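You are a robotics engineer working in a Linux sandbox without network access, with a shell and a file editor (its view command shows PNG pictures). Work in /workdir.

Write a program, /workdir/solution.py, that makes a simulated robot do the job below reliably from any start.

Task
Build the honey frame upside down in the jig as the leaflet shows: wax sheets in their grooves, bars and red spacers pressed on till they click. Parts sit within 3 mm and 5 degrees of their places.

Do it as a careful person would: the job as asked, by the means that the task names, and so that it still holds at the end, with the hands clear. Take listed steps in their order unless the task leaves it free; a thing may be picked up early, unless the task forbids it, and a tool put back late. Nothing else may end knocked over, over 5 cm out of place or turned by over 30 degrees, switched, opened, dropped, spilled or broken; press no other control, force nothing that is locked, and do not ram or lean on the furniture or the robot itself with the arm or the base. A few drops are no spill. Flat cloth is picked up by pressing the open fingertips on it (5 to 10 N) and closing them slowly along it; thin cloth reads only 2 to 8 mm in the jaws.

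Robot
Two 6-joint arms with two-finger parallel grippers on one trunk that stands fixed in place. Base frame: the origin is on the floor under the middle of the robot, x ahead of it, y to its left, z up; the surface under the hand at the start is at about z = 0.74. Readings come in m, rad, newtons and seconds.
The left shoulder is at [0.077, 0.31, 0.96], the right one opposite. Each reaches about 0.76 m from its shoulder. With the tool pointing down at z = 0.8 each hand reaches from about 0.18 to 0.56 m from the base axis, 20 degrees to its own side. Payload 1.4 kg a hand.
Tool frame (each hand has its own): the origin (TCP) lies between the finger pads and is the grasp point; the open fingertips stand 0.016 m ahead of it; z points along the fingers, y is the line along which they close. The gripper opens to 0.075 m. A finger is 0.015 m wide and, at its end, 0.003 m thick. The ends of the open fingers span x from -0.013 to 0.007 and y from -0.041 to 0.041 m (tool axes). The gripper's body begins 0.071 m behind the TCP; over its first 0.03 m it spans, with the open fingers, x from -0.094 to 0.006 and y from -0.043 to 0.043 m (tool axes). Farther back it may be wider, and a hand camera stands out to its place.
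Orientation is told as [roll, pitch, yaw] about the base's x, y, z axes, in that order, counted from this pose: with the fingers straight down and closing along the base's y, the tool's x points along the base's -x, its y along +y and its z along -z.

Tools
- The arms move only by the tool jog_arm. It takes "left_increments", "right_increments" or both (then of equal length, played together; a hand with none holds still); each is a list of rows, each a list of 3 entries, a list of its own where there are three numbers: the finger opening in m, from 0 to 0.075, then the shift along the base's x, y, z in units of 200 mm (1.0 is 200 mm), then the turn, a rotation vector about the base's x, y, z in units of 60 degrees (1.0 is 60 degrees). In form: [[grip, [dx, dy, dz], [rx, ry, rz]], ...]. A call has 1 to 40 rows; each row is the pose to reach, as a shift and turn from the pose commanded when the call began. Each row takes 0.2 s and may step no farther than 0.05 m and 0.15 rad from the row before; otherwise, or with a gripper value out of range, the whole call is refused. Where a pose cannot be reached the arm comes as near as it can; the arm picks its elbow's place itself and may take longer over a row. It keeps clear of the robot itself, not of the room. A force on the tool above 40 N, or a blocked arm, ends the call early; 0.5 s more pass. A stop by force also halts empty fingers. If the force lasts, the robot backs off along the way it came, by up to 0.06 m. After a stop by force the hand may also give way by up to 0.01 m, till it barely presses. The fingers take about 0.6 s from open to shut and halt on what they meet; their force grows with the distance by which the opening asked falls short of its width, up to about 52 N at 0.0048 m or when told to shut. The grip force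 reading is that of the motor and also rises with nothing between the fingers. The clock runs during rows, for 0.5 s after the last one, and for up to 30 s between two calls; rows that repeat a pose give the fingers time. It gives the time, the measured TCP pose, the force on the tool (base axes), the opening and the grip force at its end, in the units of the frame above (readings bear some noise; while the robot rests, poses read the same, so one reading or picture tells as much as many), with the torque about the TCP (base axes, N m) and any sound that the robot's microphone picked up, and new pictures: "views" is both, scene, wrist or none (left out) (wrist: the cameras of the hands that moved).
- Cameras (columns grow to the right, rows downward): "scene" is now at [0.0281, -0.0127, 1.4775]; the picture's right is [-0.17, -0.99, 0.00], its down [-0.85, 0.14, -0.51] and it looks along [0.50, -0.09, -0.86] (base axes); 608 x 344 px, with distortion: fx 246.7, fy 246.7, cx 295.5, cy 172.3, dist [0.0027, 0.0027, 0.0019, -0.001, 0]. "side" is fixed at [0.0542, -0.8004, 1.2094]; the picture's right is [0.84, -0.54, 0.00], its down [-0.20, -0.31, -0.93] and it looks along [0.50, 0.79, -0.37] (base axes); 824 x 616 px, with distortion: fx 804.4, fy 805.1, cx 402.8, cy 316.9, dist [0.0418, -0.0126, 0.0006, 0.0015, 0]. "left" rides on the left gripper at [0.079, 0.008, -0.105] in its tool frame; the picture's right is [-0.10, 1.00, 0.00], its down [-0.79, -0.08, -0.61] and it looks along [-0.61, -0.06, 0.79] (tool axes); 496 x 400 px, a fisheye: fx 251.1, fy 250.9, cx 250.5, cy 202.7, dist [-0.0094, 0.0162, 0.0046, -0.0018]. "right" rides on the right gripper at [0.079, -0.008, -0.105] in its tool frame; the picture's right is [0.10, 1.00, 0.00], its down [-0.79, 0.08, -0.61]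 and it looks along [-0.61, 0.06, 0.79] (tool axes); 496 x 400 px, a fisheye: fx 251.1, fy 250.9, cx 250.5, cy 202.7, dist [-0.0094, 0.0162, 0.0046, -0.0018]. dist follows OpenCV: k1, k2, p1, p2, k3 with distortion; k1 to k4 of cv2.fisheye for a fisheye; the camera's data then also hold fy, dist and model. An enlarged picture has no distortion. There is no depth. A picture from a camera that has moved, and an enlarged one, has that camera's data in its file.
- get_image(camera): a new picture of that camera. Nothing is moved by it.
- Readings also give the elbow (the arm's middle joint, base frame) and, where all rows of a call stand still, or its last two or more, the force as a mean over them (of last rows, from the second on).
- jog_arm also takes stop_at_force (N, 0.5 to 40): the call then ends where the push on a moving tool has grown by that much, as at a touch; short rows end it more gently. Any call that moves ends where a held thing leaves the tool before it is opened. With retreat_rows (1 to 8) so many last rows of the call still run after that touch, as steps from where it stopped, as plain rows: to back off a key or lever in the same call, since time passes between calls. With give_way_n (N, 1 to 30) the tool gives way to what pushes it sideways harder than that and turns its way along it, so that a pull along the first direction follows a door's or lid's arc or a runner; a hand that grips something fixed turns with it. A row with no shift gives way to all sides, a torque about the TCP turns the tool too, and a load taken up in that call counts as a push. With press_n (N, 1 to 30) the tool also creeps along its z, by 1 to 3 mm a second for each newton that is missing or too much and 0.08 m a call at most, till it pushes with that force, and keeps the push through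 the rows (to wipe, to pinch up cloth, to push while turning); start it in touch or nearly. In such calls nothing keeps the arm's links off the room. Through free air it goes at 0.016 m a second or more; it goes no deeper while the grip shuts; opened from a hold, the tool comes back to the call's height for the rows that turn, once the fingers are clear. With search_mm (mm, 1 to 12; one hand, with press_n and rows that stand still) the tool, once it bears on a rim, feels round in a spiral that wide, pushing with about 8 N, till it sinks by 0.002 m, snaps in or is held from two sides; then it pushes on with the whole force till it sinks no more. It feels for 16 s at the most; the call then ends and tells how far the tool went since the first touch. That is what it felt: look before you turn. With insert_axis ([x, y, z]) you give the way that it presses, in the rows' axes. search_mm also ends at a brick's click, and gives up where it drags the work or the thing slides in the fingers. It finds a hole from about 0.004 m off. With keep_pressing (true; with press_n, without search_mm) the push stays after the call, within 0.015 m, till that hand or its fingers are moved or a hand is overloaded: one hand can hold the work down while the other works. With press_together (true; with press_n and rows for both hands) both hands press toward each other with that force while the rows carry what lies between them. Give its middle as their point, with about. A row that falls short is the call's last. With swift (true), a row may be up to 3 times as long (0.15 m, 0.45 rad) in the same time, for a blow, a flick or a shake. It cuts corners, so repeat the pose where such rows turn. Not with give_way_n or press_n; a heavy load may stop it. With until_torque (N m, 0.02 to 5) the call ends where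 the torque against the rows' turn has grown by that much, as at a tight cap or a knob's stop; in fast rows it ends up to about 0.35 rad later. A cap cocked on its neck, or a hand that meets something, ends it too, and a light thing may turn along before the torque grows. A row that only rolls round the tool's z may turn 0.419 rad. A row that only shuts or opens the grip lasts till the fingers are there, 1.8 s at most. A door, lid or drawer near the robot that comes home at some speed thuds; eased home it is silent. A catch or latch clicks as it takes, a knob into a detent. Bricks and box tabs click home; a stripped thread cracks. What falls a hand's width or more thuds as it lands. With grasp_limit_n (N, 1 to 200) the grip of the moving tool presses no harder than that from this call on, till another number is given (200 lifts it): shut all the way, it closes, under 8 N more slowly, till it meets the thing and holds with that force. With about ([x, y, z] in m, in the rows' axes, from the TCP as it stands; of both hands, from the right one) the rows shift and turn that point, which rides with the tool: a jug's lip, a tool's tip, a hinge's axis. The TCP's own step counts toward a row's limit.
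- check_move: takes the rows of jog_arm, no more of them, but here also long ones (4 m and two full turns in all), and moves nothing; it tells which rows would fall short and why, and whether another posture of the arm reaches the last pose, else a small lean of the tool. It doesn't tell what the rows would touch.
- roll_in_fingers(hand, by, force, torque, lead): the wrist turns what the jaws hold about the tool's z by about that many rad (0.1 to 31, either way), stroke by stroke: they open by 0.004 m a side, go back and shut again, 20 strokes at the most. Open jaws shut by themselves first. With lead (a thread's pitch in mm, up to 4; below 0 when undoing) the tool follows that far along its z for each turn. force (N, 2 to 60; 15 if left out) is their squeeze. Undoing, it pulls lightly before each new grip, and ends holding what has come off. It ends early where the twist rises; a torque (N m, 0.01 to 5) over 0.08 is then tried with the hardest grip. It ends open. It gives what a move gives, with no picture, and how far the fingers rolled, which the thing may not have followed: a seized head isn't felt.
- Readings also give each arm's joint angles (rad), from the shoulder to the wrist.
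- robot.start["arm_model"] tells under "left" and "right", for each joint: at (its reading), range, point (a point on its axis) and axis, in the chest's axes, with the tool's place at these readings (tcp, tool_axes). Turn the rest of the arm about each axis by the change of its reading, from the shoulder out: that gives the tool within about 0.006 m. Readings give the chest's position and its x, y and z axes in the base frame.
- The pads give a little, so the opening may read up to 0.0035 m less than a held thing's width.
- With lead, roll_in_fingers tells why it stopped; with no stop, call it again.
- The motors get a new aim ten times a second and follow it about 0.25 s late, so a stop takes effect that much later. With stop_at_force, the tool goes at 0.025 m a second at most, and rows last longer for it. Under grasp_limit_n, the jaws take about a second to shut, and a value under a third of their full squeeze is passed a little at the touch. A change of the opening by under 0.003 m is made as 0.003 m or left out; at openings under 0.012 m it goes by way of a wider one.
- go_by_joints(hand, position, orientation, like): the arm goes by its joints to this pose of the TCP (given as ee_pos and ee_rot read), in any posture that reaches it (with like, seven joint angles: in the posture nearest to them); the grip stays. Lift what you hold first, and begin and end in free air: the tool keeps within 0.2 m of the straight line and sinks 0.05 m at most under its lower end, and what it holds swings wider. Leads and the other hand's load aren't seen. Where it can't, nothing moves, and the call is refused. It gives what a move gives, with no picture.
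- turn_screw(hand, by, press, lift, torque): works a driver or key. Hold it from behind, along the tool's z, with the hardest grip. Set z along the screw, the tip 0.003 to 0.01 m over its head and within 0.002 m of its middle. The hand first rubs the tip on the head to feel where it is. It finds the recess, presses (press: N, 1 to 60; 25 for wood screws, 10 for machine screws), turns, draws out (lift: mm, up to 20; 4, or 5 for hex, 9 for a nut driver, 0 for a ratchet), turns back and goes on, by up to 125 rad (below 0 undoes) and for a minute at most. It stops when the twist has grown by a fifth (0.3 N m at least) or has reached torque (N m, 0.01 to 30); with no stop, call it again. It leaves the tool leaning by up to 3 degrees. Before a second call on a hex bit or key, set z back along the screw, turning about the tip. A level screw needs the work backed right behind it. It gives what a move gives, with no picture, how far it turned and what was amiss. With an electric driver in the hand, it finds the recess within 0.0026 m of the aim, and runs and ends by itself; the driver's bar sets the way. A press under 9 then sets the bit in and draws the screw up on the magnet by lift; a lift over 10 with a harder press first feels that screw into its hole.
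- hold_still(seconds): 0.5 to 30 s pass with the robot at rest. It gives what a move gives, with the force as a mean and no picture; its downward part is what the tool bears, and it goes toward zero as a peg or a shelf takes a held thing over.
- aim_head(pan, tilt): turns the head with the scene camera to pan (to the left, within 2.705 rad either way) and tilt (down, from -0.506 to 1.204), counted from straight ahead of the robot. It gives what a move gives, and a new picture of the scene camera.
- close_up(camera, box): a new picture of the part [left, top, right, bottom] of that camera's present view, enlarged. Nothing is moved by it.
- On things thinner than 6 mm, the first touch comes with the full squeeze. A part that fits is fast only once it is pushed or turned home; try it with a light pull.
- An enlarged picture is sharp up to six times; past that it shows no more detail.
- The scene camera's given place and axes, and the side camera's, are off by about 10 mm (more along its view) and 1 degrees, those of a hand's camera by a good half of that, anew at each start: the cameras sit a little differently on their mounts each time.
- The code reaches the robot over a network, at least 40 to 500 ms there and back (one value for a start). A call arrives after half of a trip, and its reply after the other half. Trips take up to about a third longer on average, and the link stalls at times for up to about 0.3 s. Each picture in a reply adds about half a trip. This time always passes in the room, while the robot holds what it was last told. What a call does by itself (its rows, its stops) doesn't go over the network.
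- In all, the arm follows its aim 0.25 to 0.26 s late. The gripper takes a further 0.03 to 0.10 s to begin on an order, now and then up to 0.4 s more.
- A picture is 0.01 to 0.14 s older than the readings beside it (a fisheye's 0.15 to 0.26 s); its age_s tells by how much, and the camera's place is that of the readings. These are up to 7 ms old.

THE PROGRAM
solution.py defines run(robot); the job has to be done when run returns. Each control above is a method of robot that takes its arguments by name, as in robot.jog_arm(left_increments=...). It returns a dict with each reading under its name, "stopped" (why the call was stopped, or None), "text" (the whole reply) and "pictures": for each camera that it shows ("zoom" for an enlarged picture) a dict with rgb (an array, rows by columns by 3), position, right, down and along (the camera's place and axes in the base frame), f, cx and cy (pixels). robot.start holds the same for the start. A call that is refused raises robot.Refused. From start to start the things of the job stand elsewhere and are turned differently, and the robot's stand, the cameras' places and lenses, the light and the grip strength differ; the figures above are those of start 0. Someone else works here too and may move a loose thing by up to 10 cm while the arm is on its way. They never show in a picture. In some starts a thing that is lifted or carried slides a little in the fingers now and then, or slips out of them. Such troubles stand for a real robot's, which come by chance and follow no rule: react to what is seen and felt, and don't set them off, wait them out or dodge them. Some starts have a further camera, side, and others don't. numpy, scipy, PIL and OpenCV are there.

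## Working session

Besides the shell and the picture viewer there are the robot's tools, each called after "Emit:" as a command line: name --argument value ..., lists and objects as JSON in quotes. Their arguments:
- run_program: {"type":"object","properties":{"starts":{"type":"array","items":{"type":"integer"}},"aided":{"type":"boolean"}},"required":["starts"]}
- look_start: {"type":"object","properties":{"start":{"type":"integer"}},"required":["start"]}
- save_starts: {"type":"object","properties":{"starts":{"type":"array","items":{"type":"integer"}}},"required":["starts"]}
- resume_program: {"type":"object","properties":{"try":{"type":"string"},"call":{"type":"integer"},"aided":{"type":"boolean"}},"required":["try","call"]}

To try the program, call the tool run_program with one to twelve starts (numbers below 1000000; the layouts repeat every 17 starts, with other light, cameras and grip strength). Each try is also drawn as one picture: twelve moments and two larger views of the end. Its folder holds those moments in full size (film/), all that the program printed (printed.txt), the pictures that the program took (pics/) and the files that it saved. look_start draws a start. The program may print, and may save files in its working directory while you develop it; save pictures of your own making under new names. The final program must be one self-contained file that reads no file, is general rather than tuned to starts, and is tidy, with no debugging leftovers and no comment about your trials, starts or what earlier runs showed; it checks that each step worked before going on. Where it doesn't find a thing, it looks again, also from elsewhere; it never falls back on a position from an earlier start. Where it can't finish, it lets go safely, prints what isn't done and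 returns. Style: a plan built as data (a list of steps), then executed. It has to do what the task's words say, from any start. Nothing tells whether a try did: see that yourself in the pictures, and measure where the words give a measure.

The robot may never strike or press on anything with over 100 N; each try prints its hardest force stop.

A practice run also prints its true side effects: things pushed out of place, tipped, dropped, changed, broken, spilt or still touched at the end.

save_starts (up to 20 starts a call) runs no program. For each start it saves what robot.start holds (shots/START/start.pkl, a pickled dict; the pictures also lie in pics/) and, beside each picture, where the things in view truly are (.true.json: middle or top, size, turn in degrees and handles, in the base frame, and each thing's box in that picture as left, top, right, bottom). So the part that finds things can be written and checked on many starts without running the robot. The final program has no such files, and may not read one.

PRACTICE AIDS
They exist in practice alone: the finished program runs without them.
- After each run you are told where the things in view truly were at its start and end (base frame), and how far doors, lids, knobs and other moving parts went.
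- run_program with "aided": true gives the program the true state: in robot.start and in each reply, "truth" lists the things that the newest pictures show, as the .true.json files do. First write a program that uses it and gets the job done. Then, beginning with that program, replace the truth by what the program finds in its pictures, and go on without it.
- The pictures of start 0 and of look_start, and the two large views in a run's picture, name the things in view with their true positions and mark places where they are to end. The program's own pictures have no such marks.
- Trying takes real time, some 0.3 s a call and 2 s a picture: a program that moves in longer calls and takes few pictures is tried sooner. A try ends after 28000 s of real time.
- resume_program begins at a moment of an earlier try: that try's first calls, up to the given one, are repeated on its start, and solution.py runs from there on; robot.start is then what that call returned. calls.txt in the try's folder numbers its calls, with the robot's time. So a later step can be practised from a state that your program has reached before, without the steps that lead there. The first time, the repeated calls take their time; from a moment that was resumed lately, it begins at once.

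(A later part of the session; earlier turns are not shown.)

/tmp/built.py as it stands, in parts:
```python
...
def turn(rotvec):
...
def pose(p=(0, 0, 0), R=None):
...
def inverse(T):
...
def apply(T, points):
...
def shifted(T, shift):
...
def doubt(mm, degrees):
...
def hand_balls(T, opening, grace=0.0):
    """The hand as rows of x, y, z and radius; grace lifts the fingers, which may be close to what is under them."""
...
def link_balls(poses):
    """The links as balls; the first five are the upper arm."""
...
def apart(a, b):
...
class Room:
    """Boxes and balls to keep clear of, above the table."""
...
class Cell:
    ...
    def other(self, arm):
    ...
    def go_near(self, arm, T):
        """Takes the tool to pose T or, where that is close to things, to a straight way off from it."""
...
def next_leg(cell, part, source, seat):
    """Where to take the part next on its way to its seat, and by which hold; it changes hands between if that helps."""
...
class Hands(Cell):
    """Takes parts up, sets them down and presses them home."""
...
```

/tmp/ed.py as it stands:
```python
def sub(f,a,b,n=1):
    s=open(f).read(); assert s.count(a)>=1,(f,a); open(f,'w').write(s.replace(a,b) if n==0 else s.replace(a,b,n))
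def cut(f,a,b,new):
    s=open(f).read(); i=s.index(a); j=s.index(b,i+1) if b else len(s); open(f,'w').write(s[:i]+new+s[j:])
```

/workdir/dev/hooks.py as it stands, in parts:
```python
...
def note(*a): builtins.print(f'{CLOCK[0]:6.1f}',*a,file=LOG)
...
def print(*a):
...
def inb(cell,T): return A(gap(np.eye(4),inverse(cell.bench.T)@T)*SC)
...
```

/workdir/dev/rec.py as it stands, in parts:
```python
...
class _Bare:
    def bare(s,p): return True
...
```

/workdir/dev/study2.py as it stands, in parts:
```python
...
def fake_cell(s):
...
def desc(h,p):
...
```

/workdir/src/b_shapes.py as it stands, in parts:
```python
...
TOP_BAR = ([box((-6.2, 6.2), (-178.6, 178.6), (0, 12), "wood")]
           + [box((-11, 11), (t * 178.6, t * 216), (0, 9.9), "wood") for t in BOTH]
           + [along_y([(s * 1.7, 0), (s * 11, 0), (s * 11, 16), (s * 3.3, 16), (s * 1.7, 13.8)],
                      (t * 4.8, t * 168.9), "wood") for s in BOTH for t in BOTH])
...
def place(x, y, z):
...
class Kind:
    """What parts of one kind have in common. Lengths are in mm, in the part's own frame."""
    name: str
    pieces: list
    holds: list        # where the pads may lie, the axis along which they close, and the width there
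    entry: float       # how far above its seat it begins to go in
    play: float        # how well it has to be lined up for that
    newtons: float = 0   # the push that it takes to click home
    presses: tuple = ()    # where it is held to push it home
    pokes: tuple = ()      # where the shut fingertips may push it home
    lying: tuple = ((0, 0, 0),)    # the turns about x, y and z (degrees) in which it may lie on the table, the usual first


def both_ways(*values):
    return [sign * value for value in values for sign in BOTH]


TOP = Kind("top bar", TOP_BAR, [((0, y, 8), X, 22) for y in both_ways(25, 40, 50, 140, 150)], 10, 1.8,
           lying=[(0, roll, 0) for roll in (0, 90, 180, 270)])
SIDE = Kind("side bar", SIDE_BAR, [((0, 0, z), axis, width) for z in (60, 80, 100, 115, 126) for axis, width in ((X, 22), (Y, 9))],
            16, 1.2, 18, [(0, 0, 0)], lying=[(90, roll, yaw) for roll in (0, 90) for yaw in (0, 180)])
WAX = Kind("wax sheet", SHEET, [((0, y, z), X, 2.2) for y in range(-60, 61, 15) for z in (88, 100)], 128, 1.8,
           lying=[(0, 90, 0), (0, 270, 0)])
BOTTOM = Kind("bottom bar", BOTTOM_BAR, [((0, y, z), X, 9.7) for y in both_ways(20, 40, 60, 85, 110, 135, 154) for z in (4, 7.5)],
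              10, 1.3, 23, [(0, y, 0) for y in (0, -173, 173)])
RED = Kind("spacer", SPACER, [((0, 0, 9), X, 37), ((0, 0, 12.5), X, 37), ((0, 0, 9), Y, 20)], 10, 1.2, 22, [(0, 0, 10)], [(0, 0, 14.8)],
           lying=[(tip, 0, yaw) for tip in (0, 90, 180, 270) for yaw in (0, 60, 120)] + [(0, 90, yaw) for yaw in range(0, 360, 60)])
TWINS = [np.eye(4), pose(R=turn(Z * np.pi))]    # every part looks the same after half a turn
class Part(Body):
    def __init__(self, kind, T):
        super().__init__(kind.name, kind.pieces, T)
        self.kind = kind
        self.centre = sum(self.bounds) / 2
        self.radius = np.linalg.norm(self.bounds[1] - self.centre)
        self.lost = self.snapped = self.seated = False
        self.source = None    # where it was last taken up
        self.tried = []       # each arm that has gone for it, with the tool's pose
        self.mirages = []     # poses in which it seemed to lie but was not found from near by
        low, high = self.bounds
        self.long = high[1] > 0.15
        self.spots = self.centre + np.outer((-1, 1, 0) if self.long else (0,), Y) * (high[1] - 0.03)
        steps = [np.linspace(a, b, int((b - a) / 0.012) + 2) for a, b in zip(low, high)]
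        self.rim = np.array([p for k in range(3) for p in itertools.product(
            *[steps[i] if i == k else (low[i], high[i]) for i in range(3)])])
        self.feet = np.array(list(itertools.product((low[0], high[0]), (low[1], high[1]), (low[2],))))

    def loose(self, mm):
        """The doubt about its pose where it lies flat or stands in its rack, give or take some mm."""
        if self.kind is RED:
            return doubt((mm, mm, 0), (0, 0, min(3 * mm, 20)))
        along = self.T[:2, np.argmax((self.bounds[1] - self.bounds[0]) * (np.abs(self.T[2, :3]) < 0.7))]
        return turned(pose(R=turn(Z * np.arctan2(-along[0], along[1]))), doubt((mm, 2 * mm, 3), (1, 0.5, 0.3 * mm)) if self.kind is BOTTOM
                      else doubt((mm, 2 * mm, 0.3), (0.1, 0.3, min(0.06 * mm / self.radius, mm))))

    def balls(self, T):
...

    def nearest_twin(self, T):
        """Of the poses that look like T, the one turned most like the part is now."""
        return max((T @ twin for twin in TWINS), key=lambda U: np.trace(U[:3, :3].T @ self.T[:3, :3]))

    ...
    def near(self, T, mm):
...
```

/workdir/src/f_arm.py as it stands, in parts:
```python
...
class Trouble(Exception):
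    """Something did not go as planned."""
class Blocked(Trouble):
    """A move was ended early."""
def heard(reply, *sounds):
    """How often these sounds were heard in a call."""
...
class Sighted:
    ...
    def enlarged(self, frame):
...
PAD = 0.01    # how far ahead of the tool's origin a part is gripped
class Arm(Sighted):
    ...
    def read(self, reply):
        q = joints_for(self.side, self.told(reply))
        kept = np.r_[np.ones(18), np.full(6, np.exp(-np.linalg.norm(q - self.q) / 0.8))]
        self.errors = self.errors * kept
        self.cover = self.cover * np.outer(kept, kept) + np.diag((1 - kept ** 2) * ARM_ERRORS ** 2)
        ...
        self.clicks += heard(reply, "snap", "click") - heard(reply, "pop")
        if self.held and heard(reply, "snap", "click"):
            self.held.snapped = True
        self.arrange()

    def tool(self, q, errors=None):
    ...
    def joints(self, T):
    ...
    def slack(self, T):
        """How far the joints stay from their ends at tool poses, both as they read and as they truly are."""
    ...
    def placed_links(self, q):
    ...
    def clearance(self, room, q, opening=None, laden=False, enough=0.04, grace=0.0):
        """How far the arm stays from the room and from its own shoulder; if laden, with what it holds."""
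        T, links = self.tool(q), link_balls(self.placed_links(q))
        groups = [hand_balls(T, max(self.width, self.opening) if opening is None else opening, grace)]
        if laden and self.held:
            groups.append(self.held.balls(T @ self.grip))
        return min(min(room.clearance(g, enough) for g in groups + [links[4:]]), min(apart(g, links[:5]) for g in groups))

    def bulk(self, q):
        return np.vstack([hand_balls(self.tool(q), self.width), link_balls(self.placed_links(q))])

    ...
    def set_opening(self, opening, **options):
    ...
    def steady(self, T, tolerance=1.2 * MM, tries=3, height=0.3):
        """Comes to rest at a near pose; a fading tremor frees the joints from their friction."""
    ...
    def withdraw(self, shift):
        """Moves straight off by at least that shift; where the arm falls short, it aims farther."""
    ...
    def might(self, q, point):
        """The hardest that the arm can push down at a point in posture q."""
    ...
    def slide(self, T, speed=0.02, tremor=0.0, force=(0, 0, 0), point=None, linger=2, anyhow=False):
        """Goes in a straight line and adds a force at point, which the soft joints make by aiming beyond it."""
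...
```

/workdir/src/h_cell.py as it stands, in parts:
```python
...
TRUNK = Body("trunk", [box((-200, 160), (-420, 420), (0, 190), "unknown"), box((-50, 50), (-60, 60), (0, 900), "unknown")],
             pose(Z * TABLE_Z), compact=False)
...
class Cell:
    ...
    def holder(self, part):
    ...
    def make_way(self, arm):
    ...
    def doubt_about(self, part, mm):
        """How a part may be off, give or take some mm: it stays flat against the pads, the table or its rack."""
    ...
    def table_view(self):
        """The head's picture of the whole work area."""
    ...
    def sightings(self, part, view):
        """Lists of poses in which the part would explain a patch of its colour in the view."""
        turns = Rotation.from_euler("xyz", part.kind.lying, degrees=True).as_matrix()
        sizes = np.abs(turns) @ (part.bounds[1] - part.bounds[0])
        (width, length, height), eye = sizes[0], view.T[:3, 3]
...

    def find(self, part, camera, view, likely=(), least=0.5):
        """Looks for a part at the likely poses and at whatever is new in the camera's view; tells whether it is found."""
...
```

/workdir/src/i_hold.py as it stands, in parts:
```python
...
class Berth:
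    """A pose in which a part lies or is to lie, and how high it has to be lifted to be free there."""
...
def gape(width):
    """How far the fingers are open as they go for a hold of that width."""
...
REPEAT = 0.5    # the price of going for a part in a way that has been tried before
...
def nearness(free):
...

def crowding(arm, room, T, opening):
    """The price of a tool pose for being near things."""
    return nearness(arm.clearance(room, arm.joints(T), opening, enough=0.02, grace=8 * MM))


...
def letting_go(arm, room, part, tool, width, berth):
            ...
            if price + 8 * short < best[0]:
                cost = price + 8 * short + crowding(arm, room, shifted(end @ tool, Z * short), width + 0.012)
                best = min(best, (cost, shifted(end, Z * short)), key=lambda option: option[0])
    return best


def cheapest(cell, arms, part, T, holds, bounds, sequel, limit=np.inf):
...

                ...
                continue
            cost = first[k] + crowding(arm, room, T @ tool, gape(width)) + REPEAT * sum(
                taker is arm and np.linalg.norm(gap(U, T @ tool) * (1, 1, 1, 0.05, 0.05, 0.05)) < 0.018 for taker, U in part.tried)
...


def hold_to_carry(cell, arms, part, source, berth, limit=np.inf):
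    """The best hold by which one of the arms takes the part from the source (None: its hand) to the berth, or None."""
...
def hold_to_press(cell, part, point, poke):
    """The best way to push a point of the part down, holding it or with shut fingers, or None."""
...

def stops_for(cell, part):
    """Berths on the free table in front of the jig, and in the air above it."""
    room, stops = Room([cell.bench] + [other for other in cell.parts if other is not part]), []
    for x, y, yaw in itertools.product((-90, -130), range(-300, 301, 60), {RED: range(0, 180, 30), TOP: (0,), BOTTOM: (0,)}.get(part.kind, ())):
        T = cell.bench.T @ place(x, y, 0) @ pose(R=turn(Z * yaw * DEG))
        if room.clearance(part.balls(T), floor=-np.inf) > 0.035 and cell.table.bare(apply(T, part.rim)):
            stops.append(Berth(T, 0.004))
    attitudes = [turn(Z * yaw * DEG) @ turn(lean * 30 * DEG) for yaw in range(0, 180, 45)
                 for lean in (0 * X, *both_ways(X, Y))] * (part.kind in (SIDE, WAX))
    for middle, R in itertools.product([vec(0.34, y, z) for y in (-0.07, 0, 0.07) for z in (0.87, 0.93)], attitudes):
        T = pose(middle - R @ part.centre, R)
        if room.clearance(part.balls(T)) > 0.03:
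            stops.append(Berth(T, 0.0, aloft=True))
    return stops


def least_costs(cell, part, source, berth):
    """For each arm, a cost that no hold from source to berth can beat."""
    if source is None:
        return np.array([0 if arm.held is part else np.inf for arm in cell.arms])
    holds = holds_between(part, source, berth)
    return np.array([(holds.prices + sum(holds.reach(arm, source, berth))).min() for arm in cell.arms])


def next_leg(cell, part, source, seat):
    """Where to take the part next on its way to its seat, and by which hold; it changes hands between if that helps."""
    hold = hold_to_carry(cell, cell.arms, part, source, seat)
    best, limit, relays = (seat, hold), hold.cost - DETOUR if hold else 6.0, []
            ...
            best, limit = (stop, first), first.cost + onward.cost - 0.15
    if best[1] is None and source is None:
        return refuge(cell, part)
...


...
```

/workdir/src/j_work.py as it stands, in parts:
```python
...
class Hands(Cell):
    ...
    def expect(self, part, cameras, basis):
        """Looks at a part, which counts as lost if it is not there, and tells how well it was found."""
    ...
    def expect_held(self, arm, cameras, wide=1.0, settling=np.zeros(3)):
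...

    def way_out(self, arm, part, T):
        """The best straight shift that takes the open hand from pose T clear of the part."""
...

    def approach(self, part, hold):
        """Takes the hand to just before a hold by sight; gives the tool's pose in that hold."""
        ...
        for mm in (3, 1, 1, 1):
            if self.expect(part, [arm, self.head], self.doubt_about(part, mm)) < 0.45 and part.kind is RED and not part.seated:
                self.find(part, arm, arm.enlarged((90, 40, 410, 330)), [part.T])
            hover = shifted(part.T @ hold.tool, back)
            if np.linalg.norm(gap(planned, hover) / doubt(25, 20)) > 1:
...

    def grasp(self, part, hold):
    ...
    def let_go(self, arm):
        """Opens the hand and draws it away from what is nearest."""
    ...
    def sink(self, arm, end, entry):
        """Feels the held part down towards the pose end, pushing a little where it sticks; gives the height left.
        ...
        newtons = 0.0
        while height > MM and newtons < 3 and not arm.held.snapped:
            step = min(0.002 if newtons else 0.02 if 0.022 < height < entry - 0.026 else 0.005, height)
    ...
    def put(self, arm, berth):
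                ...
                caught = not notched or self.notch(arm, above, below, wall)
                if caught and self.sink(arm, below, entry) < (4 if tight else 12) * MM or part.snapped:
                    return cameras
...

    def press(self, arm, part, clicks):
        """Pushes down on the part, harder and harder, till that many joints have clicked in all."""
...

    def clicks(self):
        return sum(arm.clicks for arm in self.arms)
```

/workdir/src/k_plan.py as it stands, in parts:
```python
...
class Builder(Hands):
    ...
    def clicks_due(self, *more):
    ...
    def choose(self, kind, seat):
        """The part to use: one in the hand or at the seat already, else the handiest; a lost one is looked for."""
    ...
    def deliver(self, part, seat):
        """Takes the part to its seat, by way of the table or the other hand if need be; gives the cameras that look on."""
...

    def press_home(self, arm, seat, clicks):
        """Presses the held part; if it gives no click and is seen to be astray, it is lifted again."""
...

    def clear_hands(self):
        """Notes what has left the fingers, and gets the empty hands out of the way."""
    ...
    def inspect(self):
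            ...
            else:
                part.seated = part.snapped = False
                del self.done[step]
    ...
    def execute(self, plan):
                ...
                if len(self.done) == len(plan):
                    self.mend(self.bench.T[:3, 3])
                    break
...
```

```bash
cd /workdir; cp -r src /tmp/src_bak_1930; cat > /tmp/e3.py <<'E'
exec(open('/tmp/ed.py').read())
f='/workdir/src/b_shapes.py'
sub(f,'''TOP = Kind("top bar", TOP_BAR, [((0, y, 8), X, 22) for y in both_ways(25, 40, 50, 140, 150)], 10, 1.8,
           lying=[(0, roll, 0) for roll in (0, 90, 180, 270)])''','''TOP = Kind("top bar", TOP_BAR,
           [((0, y, 8), axis, width) for y in both_ways(25, 40, 50, 140, 150) for axis, width in ((X, 22), (Z, 16))],
           10, 1.8, lying=[(0, roll, 0) for roll in (0, 90, 180, 270)])''')
sub(f,'''        self.lost = self.snapped = self.seated = False
''','''        self.lost = self.seated = False
        self.snapped = self.fast = False    # whether it has clicked, and whether it stayed home when the push was over
''')
sub(f,'''    def nearest_twin(self, T):''','''    def tumbled(self):
        return self.T[2, 2] < 0.7

    def nearest_twin(self, T):''')
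sub(f,'''    lying: tuple = ((0, 0, 0),)    # the turns about x, y and z (degrees) in which it may lie on the table, the usual first
''','''    lying: tuple = ((0, 0, 0),)    # the turns about x, y and z (degrees) in which it may lie on the table, the usual first

    def attitudes(self):
        return Rotation.from_euler("xyz", self.lying, degrees=True).as_matrix()
''')
f='/workdir/src/f_arm.py'
sub(f,'''        if self.held and heard(reply, "snap", "click"):
            self.held.snapped = True
''','')
sub(f,'''        """How far the arm stays from the room and from its own shoulder; if laden, with what it holds."""
        T, links = self.tool(q), link_balls(self.placed_links(q))
        groups = [hand_balls(T, max(self.width, self.opening) if opening is None else opening, grace)]
        if laden and self.held:
            groups.append(self.held.balls(T @ self.grip))
        return min(min(room.clearance(g, enough) for g in groups + [links[4:]]), min(apart(g, links[:5]) for g in groups))
''','''        """How far the arm stays from the room and from its own shoulder; if laden, with what it holds."""
        T, links = self.tool(q), link_balls(self.placed_links(q))
        hand = hand_balls(T, max(self.width, self.opening) if opening is None else opening, grace)
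        least = min(room.clearance(hand, enough), room.clearance(links[4:], enough), apart(hand, links[:5]))
        if laden and self.held:
            load = self.held.balls(T @ self.grip)
            least = min(least, room.clearance(load, enough), apart(load, links))
        return least
''')
f='/workdir/src/h_cell.py'
sub(f,'''        turns = Rotation.from_euler("xyz", part.kind.lying, degrees=True).as_matrix()
''','''        turns = part.kind.attitudes()
''')
f='/workdir/src/i_hold.py'
sub(f,'''def crowding(arm, room, T, opening):
    """The price of a tool pose for being near things."""
    return nearness(arm.clearance(room, arm.joints(T), opening, enough=0.02, grace=8 * MM))
''','''def crowding(arm, room, T, opening, load):
    """The price of a tool pose for being near things, and for bringing the links near the balls of its load."""
    q = arm.joints(T)
    return nearness(min(arm.clearance(room, q, opening, enough=0.02, grace=8 * MM),
                        apart(load, link_balls(arm.placed_links(q))) - 0.02))
''')
sub(f,'''                cost = price + 8 * short + crowding(arm, room, shifted(end @ tool, Z * short), width + 0.012)
                best = min(best, (cost, shifted(end, Z * short)), key=lambda option: option[0])
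''','''                T = shifted(end, Z * short)
                cost = price + 8 * short + crowding(arm, room, T @ tool, width + 0.012, part.balls(T))
                best = min(best, (cost, T), key=lambda option: option[0])
''')
sub(f,'''crowding(arm, room, T @ tool, gape(width)) + REPEAT''','''crowding(arm, room, T @ tool, gape(width), part.balls(T)) + REPEAT''')
cut(f,'def stops_for(','def least_costs(','''def stops_for(cell, part):
    """Berths on the free table in front of the jig, and in the air above it; a part that has tumbled may be turned anyhow."""
    spots = [apply(cell.bench.T, (x, y, 0)) for x in (-0.09, -0.13) for y in np.arange(-0.3, 0.31, 0.06)]
    if part.tumbled():
        lying = [(spots[DICE.integers(len(spots))], turn(Z * DICE.uniform(-np.pi, np.pi)) @ DICE.choice(part.kind.attitudes()))
                 for _ in range(150 * (part.kind is not WAX))]
        aloft = [(DICE.uniform((0.32, -0.08, 0.87), (0.36 + part.radius / 2, 0.08, 1.0)), R)
                 for R in Rotation.from_quat(DICE.normal(size=(150 * (part.kind is not RED), 4))).as_matrix()]
    else:
        yaws = {RED: range(0, 180, 30), TOP: (0,), BOTTOM: (0,)}.get(part.kind, ())
        lying = itertools.product(spots, [cell.bench.T[:3, :3] @ turn(Z * yaw * DEG) for yaw in yaws])
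        aloft = itertools.product([vec(0.34, y, z) for y in (-0.07, 0, 0.07) for z in (0.87, 0.93)] * (part.kind in (SIDE, WAX)),
                                  [turn(Z * yaw * DEG) @ turn(lean * 30 * DEG) for yaw in range(0, 180, 45)
                                   for lean in (0 * X, *both_ways(X, Y))])
    room, stops = Room([TRUNK, cell.bench] + [other for other in cell.parts if other is not part]), []
    for spot, R in lying:
        T = pose(spot + Z * (np.abs(R[2]) @ part.size) / 2 - R @ part.centre, R)
        if room.clearance(part.balls(T), floor=-np.inf) > 0.035 and cell.table.bare(apply(T, part.rim)):
            stops.append(Berth(T, 0.004))
    for middle, R in aloft:
        T = pose(middle - R @ part.centre, R)
        if room.clearance(part.balls(T)) > 0.03:
            stops.append(Berth(T, 0.0, aloft=True))
    return stops


''')
cut(f,'''    if best[1] is None and source is None:''',None,'''    return best if best[1] else refuge(cell, part, source)


def refuge(cell, part, source=None):
    """Where a part can best be left, and by which hold: on the free table or, if it is in the hand, where it was taken."""
    berths, best = [stop for stop in stops_for(cell, part) if not stop.aloft], None
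    for berth in berths + [part.source] * bool(part.source and not source):
        hold = hold_to_carry(cell, cell.arms, part, source, berth, best[1].cost - 0.05 if best else np.inf)
        best = (berth, hold) if hold else best
    if best is None:
        raise Trouble(f"no hand can move the {part.name} on from where it is")
    return best
''')
f='/workdir/src/b_shapes.py'
sub(f,'''        self.centre = sum(self.bounds) / 2
        self.radius = np.linalg.norm(self.bounds[1] - self.centre)
''','''        self.centre, self.size = sum(self.bounds) / 2, self.bounds[1] - self.bounds[0]
        self.radius = np.linalg.norm(self.size) / 2
''')
sub(f,'''np.argmax((self.bounds[1] - self.bounds[0]) * (''','''np.argmax(self.size * (''')
sub('/workdir/src/h_cell.py','''np.abs(turns) @ (part.bounds[1] - part.bounds[0])''','''np.abs(turns) @ part.size''')
f='/workdir/src/j_work.py'
sub(f,'''            if self.expect(part, [arm, self.head], self.doubt_about(part, mm)) < 0.45 and part.kind is RED and not part.seated:
                self.find(part, arm, arm.enlarged((90, 40, 410, 330)), [part.T])
''','''            rating = self.expect(part, [arm, self.head], self.doubt_about(part, mm))
            if not (part.seated or self.holder(part)) and (mm > 1 if part.tumbled() else rating < 0.45 and part.kind not in (SIDE, WAX)):
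                self.look_again(part, arm)
''')
sub(f,'''    def way_out(''','''    def look_again(self, part, arm):
        """Seeks a loose part anew, since it may have been shifted or lie otherwise than it seemed to."""
        if part.long:
            self.find(part, self.head, self.table_view(), [part.T @ place(0, y, 0) for y in (0, *both_ways(20, 40, 60, 80, 100))])
        else:
            self.find(part, arm, arm.enlarged((90, 40, 410, 330)), [part.T] * (not part.tumbled()))

    def way_out(''')
sub(f,'''        while height > MM and newtons < 3 and not arm.held.snapped:''','''        while height > MM and newtons < 3:''')
sub(f,'''                if caught and self.sink(arm, below, entry) < (4 if tight else 12) * MM or part.snapped:''','''                if caught and self.sink(arm, below, entry) < (4 if tight else 12) * MM:''')
cut(f,'    def press(','    def clicks(','''    def press(self, arm, part):
        """Pushes down on the part, harder and harder, till it clicks."""
        self.make_way(arm)
        T, point, before = arm.T, apply(arm.T, Z * PAD), self.clicks()
        most = min(arm.might(arm.q, point), part.kind.newtons + 8)
        with contextlib.suppress(Blocked):
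            for newtons, tremor in [(newtons, 0.4) for newtons in (7, *np.arange(13, most - 1.5, 4), most)] + [(most, 1.0)]:
                if self.clicks() <= before:
                    arm.slide(T, 0.008, tremor, -Z * newtons, point, linger=3)
        part.snapped |= self.clicks() > before
        arm.slide(shifted(T, -Z * 4 * MM), 0.008, point=point, linger=4, anyhow=True)    # a hand that rose again would undo it
        part.fast |= self.clicks() > before
        part.snapped |= part.fast

    def press_again(self, part, seat):
        """Goes for a part at its seat anew, in one way after another, till there is one more click."""
        before = self.clicks()
        for point, poke in [(point, True) for point in part.kind.pokes] + [(point, False) for point in part.kind.presses]:
            hold = self.clicks() <= before and hold_to_press(self, part, vec(*point) * MM, poke)
            if hold and poke:
                arm, T = hold.arm, self.approach(part, hold)
                arm.slide(shifted(T, Z * 5 * MM), 0.03)
                arm.steady(shifted(T, Z * 5 * MM), 1.5 * MM)
                arm.slide(T, tremor=0.7, force=-2 * Z, linger=4)
                self.press(arm, part)
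                arm.withdraw(self.way_out(arm, part, arm.T))
            elif hold:
                self.grasp(part, hold)
                self.expect_held(hold.arm, [hold.arm, self.head], 0.5)
                self.sink(hold.arm, part.nearest_twin(seat.T), seat.entry)
                self.press(hold.arm, part)
                self.let_go(hold.arm)

''')
f='/workdir/src/k_plan.py'
cut(f,'    def press_home(','    def clear_hands(','''    def press_home(self, arm, seat):
        """Presses the held part; if it gives no click and is seen to be astray, it is lifted again."""
        self.press(arm, arm.held)
        if not arm.held.snapped:
            self.expect_held(arm, [arm, self.head])
            if not arm.held.near(seat.T, 9):
                arm.withdraw(Z * seat.entry)
                raise Trouble(f"the {arm.held.name} has not gone into its place")

    def carry_out(self, step):
        """Puts a part in its place and presses it home; its click tells that it sits, else it is checked by sight."""
        seat, cameras = self.seat(step), [self.head]
        part, pressed = self.choose(step.kind, seat), bool(step.kind.presses)
        if not part.snapped and (pressed or self.holder(part) or not part.near(seat.T, 3)):
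            cameras = self.deliver(part, seat)
            if pressed:
                self.press_home(self.holder(part), seat)
        if self.holder(part):
            self.let_go(self.holder(part))
        part.T = part.nearest_twin(seat.T)
        if pressed and self.clicks() >= self.clicks_due(step):
            part.snapped = part.fast = True
        if not part.snapped:
            self.expect(part, cameras, doubt(1.5, 1))
            if not part.near(seat.T, 6 if pressed else 3):
                raise Trouble(f"the {part.name} does not sit in its place")
            self.press_again(part, seat)
        if pressed and not part.snapped and self.silent.count(step) < 2:
            self.silent.append(step)
            raise Trouble(f"the {part.name} has not clicked")
        if step.kind is not WAX:
            part.T = part.nearest_twin(seat.T)
        part.seated, self.done[step] = True, part
        print("done:", step.title)
        self.mend(part.middle())

    def mend(self, spot, thorough=False):
        """Presses anew while a click is missing: the parts that are in doubt, else the others, beginning near the spot."""
        steps = sorted((step for step in self.done if step.kind.presses), key=lambda step: np.linalg.norm(self.done[step].middle() - spot))
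        doubtful = [step for step in steps if not self.done[step].fast]
        for step in doubtful * 2 + steps * (thorough or not doubtful):
            if self.clicks() < self.clicks_due():
                self.press_again(self.done[step], self.seat(step))
                self.done[step].T = self.done[step].nearest_twin(self.seat(step).T)

''')
sub(f,"self.mend(self.bench.T[:3, 3])","self.mend(self.bench.T[:3, 3], thorough=True)")
sub(f,"part.seated = part.snapped = False","part.seated = part.snapped = part.fast = False")
E
python3 /tmp/e3.py; cat dev/study2.py; cat dev/rec.py
```

```text
exec(open('/workdir/dev/lib.py').read())
class Fake:
    def __init__(s,k): s.start=pickle.load(open(f'/workdir/shots/{k}/start.pkl','rb'))
class Bare:
    def bare(s,p): return True
KIND={'frame spacer':RED,'grooved top bar':TOP,'side bar':SIDE,'thin bottom bar':BOTTOM,'wax foundation sheet':WAX}
def fake_cell(s):
    c=Builder(Fake(s)); W=true_world(s); c.bench=Body('bench',BENCH,W[0].T,False); c.parts=[Part(KIND[b.name],b.T) for b in W[1:]]; c.backdrop=[Body('wall',WALL,c.bench.T)]; c.table=Bare()
    return c
def desc(h,p):
    if not h: return 'NONE'
    T=p.T@h.tool; return f"{h.arm.name[0]}{h.cost:.1f}@{(apply(h.tool,Z*.01)*1e3).round().astype(int).tolist()[1:]}w{h.width*1e3:.0f}t{np.degrees(np.arccos(-T[2,2])):.0f}k{np.degrees(np.arcsin(abs(T[2,1]))):.0f}".replace(', ',',').replace('k0','')
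if __name__=='__main__':
  which=eval(sys.argv[1])
  for s in map(int,sys.argv[2:]):
    c=fake_cell(s); out=[]; t=time.time()
    for i,step in enumerate(PLAN):
        seat=c.seat(step); p=c.choose(step.kind,seat); o=''; src=Berth(p.T,.025 if p.kind in(SIDE,WAX) else .01); B=None
        try:
          for _ in range(3*(i in which)):
            if src.aloft: B,h=seat,hold_to_carry(c,[c.other(h.arm)],p,src,seat)
            else: B,h=next_leg(c,p,src,seat)
            o+=desc(h,p); p.T=B.T; src=B
            if B is seat:
                o+='s%.2f'%max(slack(h.arm.joints(seat.T@tw@h.tool)) for tw in TWINS); break
            g=gap(np.eye(4),inverse(c.bench.T)@B.T); o+=f'>({g[0]*1e3:.0f},{g[1]*1e3:.0f},{np.degrees(g[5]):.0f}{",air%.0f"%np.degrees(np.arccos(B.T[2,2])) if B.aloft else ""})'
        except Trouble: o+='NONE'
        if o: out.append(o)
        p.T=seat.T; p.seated=True
    print(s,round(c.bench.T[1,3],2),' | '.join(out),f'{time.time()-t:.0f}s',flush=True)
exec(open('/workdir/dev/lib.py').read())
KN={k.name:k for k in (TOP,SIDE,WAX,BOTTOM,RED)}
class _Fake: start=pickle.load(open('/workdir/shots/0/start.pkl','rb'))
class _Bare:
    def bare(s,p): return True
def vload(vd):
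    v=View.__new__(View); v.__dict__.update(vd)
    if 'rgb' in vd: v.rgb=cv2.imdecode(v.rgb,1); v.smooth=cv2.GaussianBlur(v.rgb.astype(np.float32),(0,0),0.8)
    return v
def load(f):
    """cell, shots, doubts, raw"""
    d=pickle.load(open(f,'rb')); c=Builder(_Fake); c.bench=Body('bench',BENCH,d['bench'],False); c.table=_Bare()
    c.backdrop=[Body("backdrop",[box((0,100),(0,30),(-50,290),"unknown")],T) for T in d['backdrop']]+[Body('wall',WALL,c.bench.T)]
    for n,T,seated in d['parts']: p=Part(KN[n],T); p.seated=seated; c.parts.append(p)
    cams={x.name:x for x in [c.head]+c.arms}
    for n,cd in d['cams'].items():
        cams[n].__dict__.update(cd); cams[n].whole=vload(cd['whole']); cams[n].held=None if cd['held'] is None else c.parts[cd['held']]
    for a in c.arms: a.arrange()
    for a in c.arms: a.first_grip=a.grip if a.first_grip is None else a.first_grip
    return c,[(cams[n],vload(vd)) for n,vd in d.get('shots',())],{c.parts[i]:b for i,b in d.get('doubts',())},d
```

```bash
cd /workdir; cat > dev/study3.py <<'E'
import sys
__name__='x'; exec(open('/workdir/dev/study2.py').read())
i=int(sys.argv[1]); rng=np.random.default_rng(int(sys.argv[2]))
for n in range(int(sys.argv[3])):
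    s=int(rng.integers(17)); c=fake_cell(s)
    for step in PLAN[:i]:
        seat=c.seat(step); p=c.choose(step.kind,seat); p.T=seat.T; p.seated=True
    step=PLAN[i]; seat=c.seat(step); p=c.choose(step.kind,seat); room=Room([c.bench]+[o for o in c.parts if o is not p])
    for _ in range(5000):
        k=rng.integers(len(p.kind.lying)); R=turn(Z*(rng.normal()*0.15+np.pi*rng.integers(2) if p.long else rng.uniform(-3.2,3.2)))@p.kind.attitudes()[k]
        if R[2,2]>0.7: continue
        spot=apply(c.bench.T,(rng.uniform(-.13,.17),rng.uniform(-.06,.06) if p.long else rng.uniform(-.3,.3),0))
        p.T=pose(spot+Z*(np.abs(R[2])@p.size)/2-R@p.centre,R)
        if room.clearance(p.balls(p.T),floor=-np.inf)>0.018: break
    else: continue
    o=f'L{s} {p.kind.lying[k]} at {(apply(inverse(c.bench.T),spot)*1e3).round()[:2]} '; src=Berth(p.T,.01); t=time.time()
    try:
        for _ in range(4):
            if src.aloft: B,h=seat,hold_to_carry(c,[c.other(h.arm)],p,src,seat)
            else: B,h=next_leg(c,p,src,seat)
            o+=desc(h,p); p.T=B.T; src=B
            if B is seat: o+=' OK'; break
            g=apply(inverse(c.bench.T),p.middle())*1e3; o+=f'>({g[0]:.0f},{g[1]:.0f},{g[2]:.0f},{"air" if B.aloft else "tab"}{np.degrees(np.arccos(B.T[2,2])):.0f})'
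    except Trouble: o+='NONE'
    print(o,f'{time.time()-t:.0f}s',flush=True)
E
(timeout 500 python3 dev/study3.py 0 1 10 > /tmp/a.txt 2>&1 &); timeout 280 python3 dev/study3.py 7 1 10; timeout 250 python3 dev/study3.py 2 1 8; cat /tmp/a.txt
```

```text
L8 (270, 0, 0) at [-87. 269.] l0.3@[0,12]w37t35 OK 0s
L4 (270, 0, 120) at [96. 23.] NONE 23s
L9 (90, 0, 120) at [-82. 282.] l0.0@[0,9]w37t35>(-90,180,10,tab90)l0.3@[0,12]w37t35 OK 7s
L9 (270, 0, 0) at [ 145. -276.] r0.0@[0,9]w37t30>(-90,-60,10,tab90)l0.7@[1,12]w37t50 OK 10s
L12 (270, 0, 0) at [-111.   85.] l1.2@[-1,12]w37t50 OK 5s
L13 (270, 0, 60) at [  96. -211.] r0.6@[0,12]w37t25>(-130,180,10,tab90)l0.3@[0,12]w37t40 OK 13s
L8 (270, 0, 0) at [ 106. -185.] NONE 77s
L13 (270, 0, 0) at [-106.  213.] l0.0@[0,9]w37t15>(-130,180,10,tab90)l0.9@[0,13]w37t40 OK 12s
L13 (0, 90, 180) at [ 64. 132.] NONE 24s
L7 (0, 90, 180) at [-65.  84.] l0.3@[0,9]w20t50>(-130,300,7,tab0)l0.5@[0,12]w37t25 OK 11s
L8 (90, 0, 180) at [-122.  152.] l0.4@[4,126]w22t10 OK 0s
L14 (90, 0, 180) at [-95.  74.] r0.9@[4,115]w22t10 OK 0s
L16 (90, 0, 180) at [ 145. -276.] r0.1@[6,60]w22t35>(-130,0,5,tab90)l0.8@[3,126]w22t5 OK 7s
L13 (90, 90, 0) at [-111.   85.] l1.2@[0,80]w9t10 OK 5s
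L8 (90, 0, 180) at [128. 226.] l0.0@[5,80]w22t25>(-90,180,5,tab90)l0.4@[4,115]w22t10 OK 5s
L1 (90, 0, 180) at [-128.   87.] r1.0@[4,115]w22t10 OK 0s
L8 (90, 0, 0) at [-123.  104.] l0.4@[4,115]w22t10 OK 0s
L7 (90, 0, 180) at [-128. -143.] l0.4@[4,115]w22t10 OK 0s
L8 (0, 270, 0) at [-122.   30.] r0.1@[40,8]w16t25>(-109,32,186,air41)l0.1@[25,8]w22t55k13 OK 22s
L9 (0, 90, 0) at [-128.   17.] l0.1@[-25,8]w16t0>(-131,9,244,air101)r0.2@[25,8]w22t74k24 OK 40s
L4 (0, 180, 0) at [-122.   -6.] l0.1@[25,8]w22t0>(-115,69,252,air102)r0.2@[40,8]w22t73k7 OK 17s
L12 (0, 180, 0) at [-123.  -52.] l0.1@[-25,6]w22t35>(-48,12,237,air76)r0.1@[40,8]w22t84k39 OK 17s
L4 (0, 270, 0) at [-78.  -2.] l0.1@[-50,8]w16t35>(-134,78,193,air41)r0.1@[-40,8]w22t50k6 OK 15s
L5 (0, 270, 0) at [ 83. -34.] l0.1@[-25,8]w16t20>(-101,-146,225,air28)r0.2@[25,8]w22t44k28 OK 19s
L16 (0, 270, 0) at [73. -9.] r0.3@[-140,8]w16t0>(-53,40,237,air44)l0.2@[-25,8]w22t60k36 OK 18s
L13 (0, 270, 0) at [ 94. -17.] r0.3@[-140,8]w16t10>(-140,108,208,air50)l0.2@[25,8]w22t42k42 OK 18s
L10 (0, 180, 0) at [-108.  -52.] l0.1@[25,7]w22t15>(-138,101,248,air110)r0.3@[40,8]w22t81k44 OK 26s
```

```bash
cd /workdir; python3 - <<'E'
exec(open('/tmp/ed.py').read())
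f='/workdir/src/b_shapes.py'
sub(f,'''[((0, 0, 9), X, 37), ((0, 0, 12.5), X, 37), ((0, 0, 9), Y, 20)], 10''','''[((0, 0, 9), X, 37), ((0, 0, 12.5), X, 37), ((0, 0, 9), Y, 20), ((0, 0, 12.4), Z, 4.8)],
           10''')
E
cat > dev/drops.py <<'E'
# practice: the hand lets a part fall on purpose, turned over
DROPS=[]; RNG=np.random.default_rng(5)
_lift=Hands.lift
def lift(c,arm,entry):
    _lift(c,arm,entry); part=arm.held
    if not DROPS or DROPS[0][0] is not part.kind: return
    kind,lo,hi=DROPS.pop(0); room=c.room(arm)
    for _ in range(20000):
        R=turn(Z*RNG.normal()*0.15)@turn(Y*RNG.uniform(-np.pi,np.pi))@TWINS[RNG.integers(2)][:3,:3] if part.long else Rotation.from_quat(RNG.normal(size=4)).as_matrix()
        if not lo<np.degrees(np.arccos(R[2,2]))<hi: continue
        m=apply(c.bench.T,(RNG.choice([RNG.uniform(-.12,-.08),RNG.uniform(.07,.09)]),RNG.uniform(-.04,.04) if part.long else RNG.uniform(-.2,.2),RNG.uniform(.05,.11)))
        U=pose(m-R@part.centre,R)@inverse(arm.grip)
        if arm.slack(U)>0.1 and arm.clearance(room,arm.joints(U),laden=True)>0.02: break
    else: note('no drop pose'); return
    c.go_near(arm,U); arm.slide(U,0.04); note('DROPPING',inb(c,part.T)); arm.set_opening(0.07); raise Blocked('dropped on purpose')
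Hands.lift=lift
def setup(k):
    global RNG; RNG=np.random.default_rng(k+SEED)
    steps,drops=CASES[k]; PLAN[:]=[PLAN[i] for i in steps]; DROPS[:]=drops
SETUP[0]=setup
E
cat > solution.py <<'E'
exec(open('/workdir/dev/lib.py').read()); exec(open('/workdir/dev/hooks.py').read()); exec(open('/workdir/dev/drops.py').read())
SETBACKS=9; SEED=0
T1=([0],[(TOP,70,110)]); T2=([0],[(TOP,70,110),(TOP,150,180)]); S1=([0,2],[(SIDE,60,120)]); R1=([0,7],[(RED,70,120)]); R2=([0,8],[(RED,70,120),(RED,140,180)])
CASES={7:T1,8:T2,9:T1,10:T2,11:T2,12:S1,13:S1,14:S1,15:R1,16:R2,0:R2,1:R1}
E
cat /tmp/driver.py
```

```text
exec(open('/workdir/dev/lib.py').read()); exec(open('/workdir/dev/hooks.py').read())
SETBACKS=7
```

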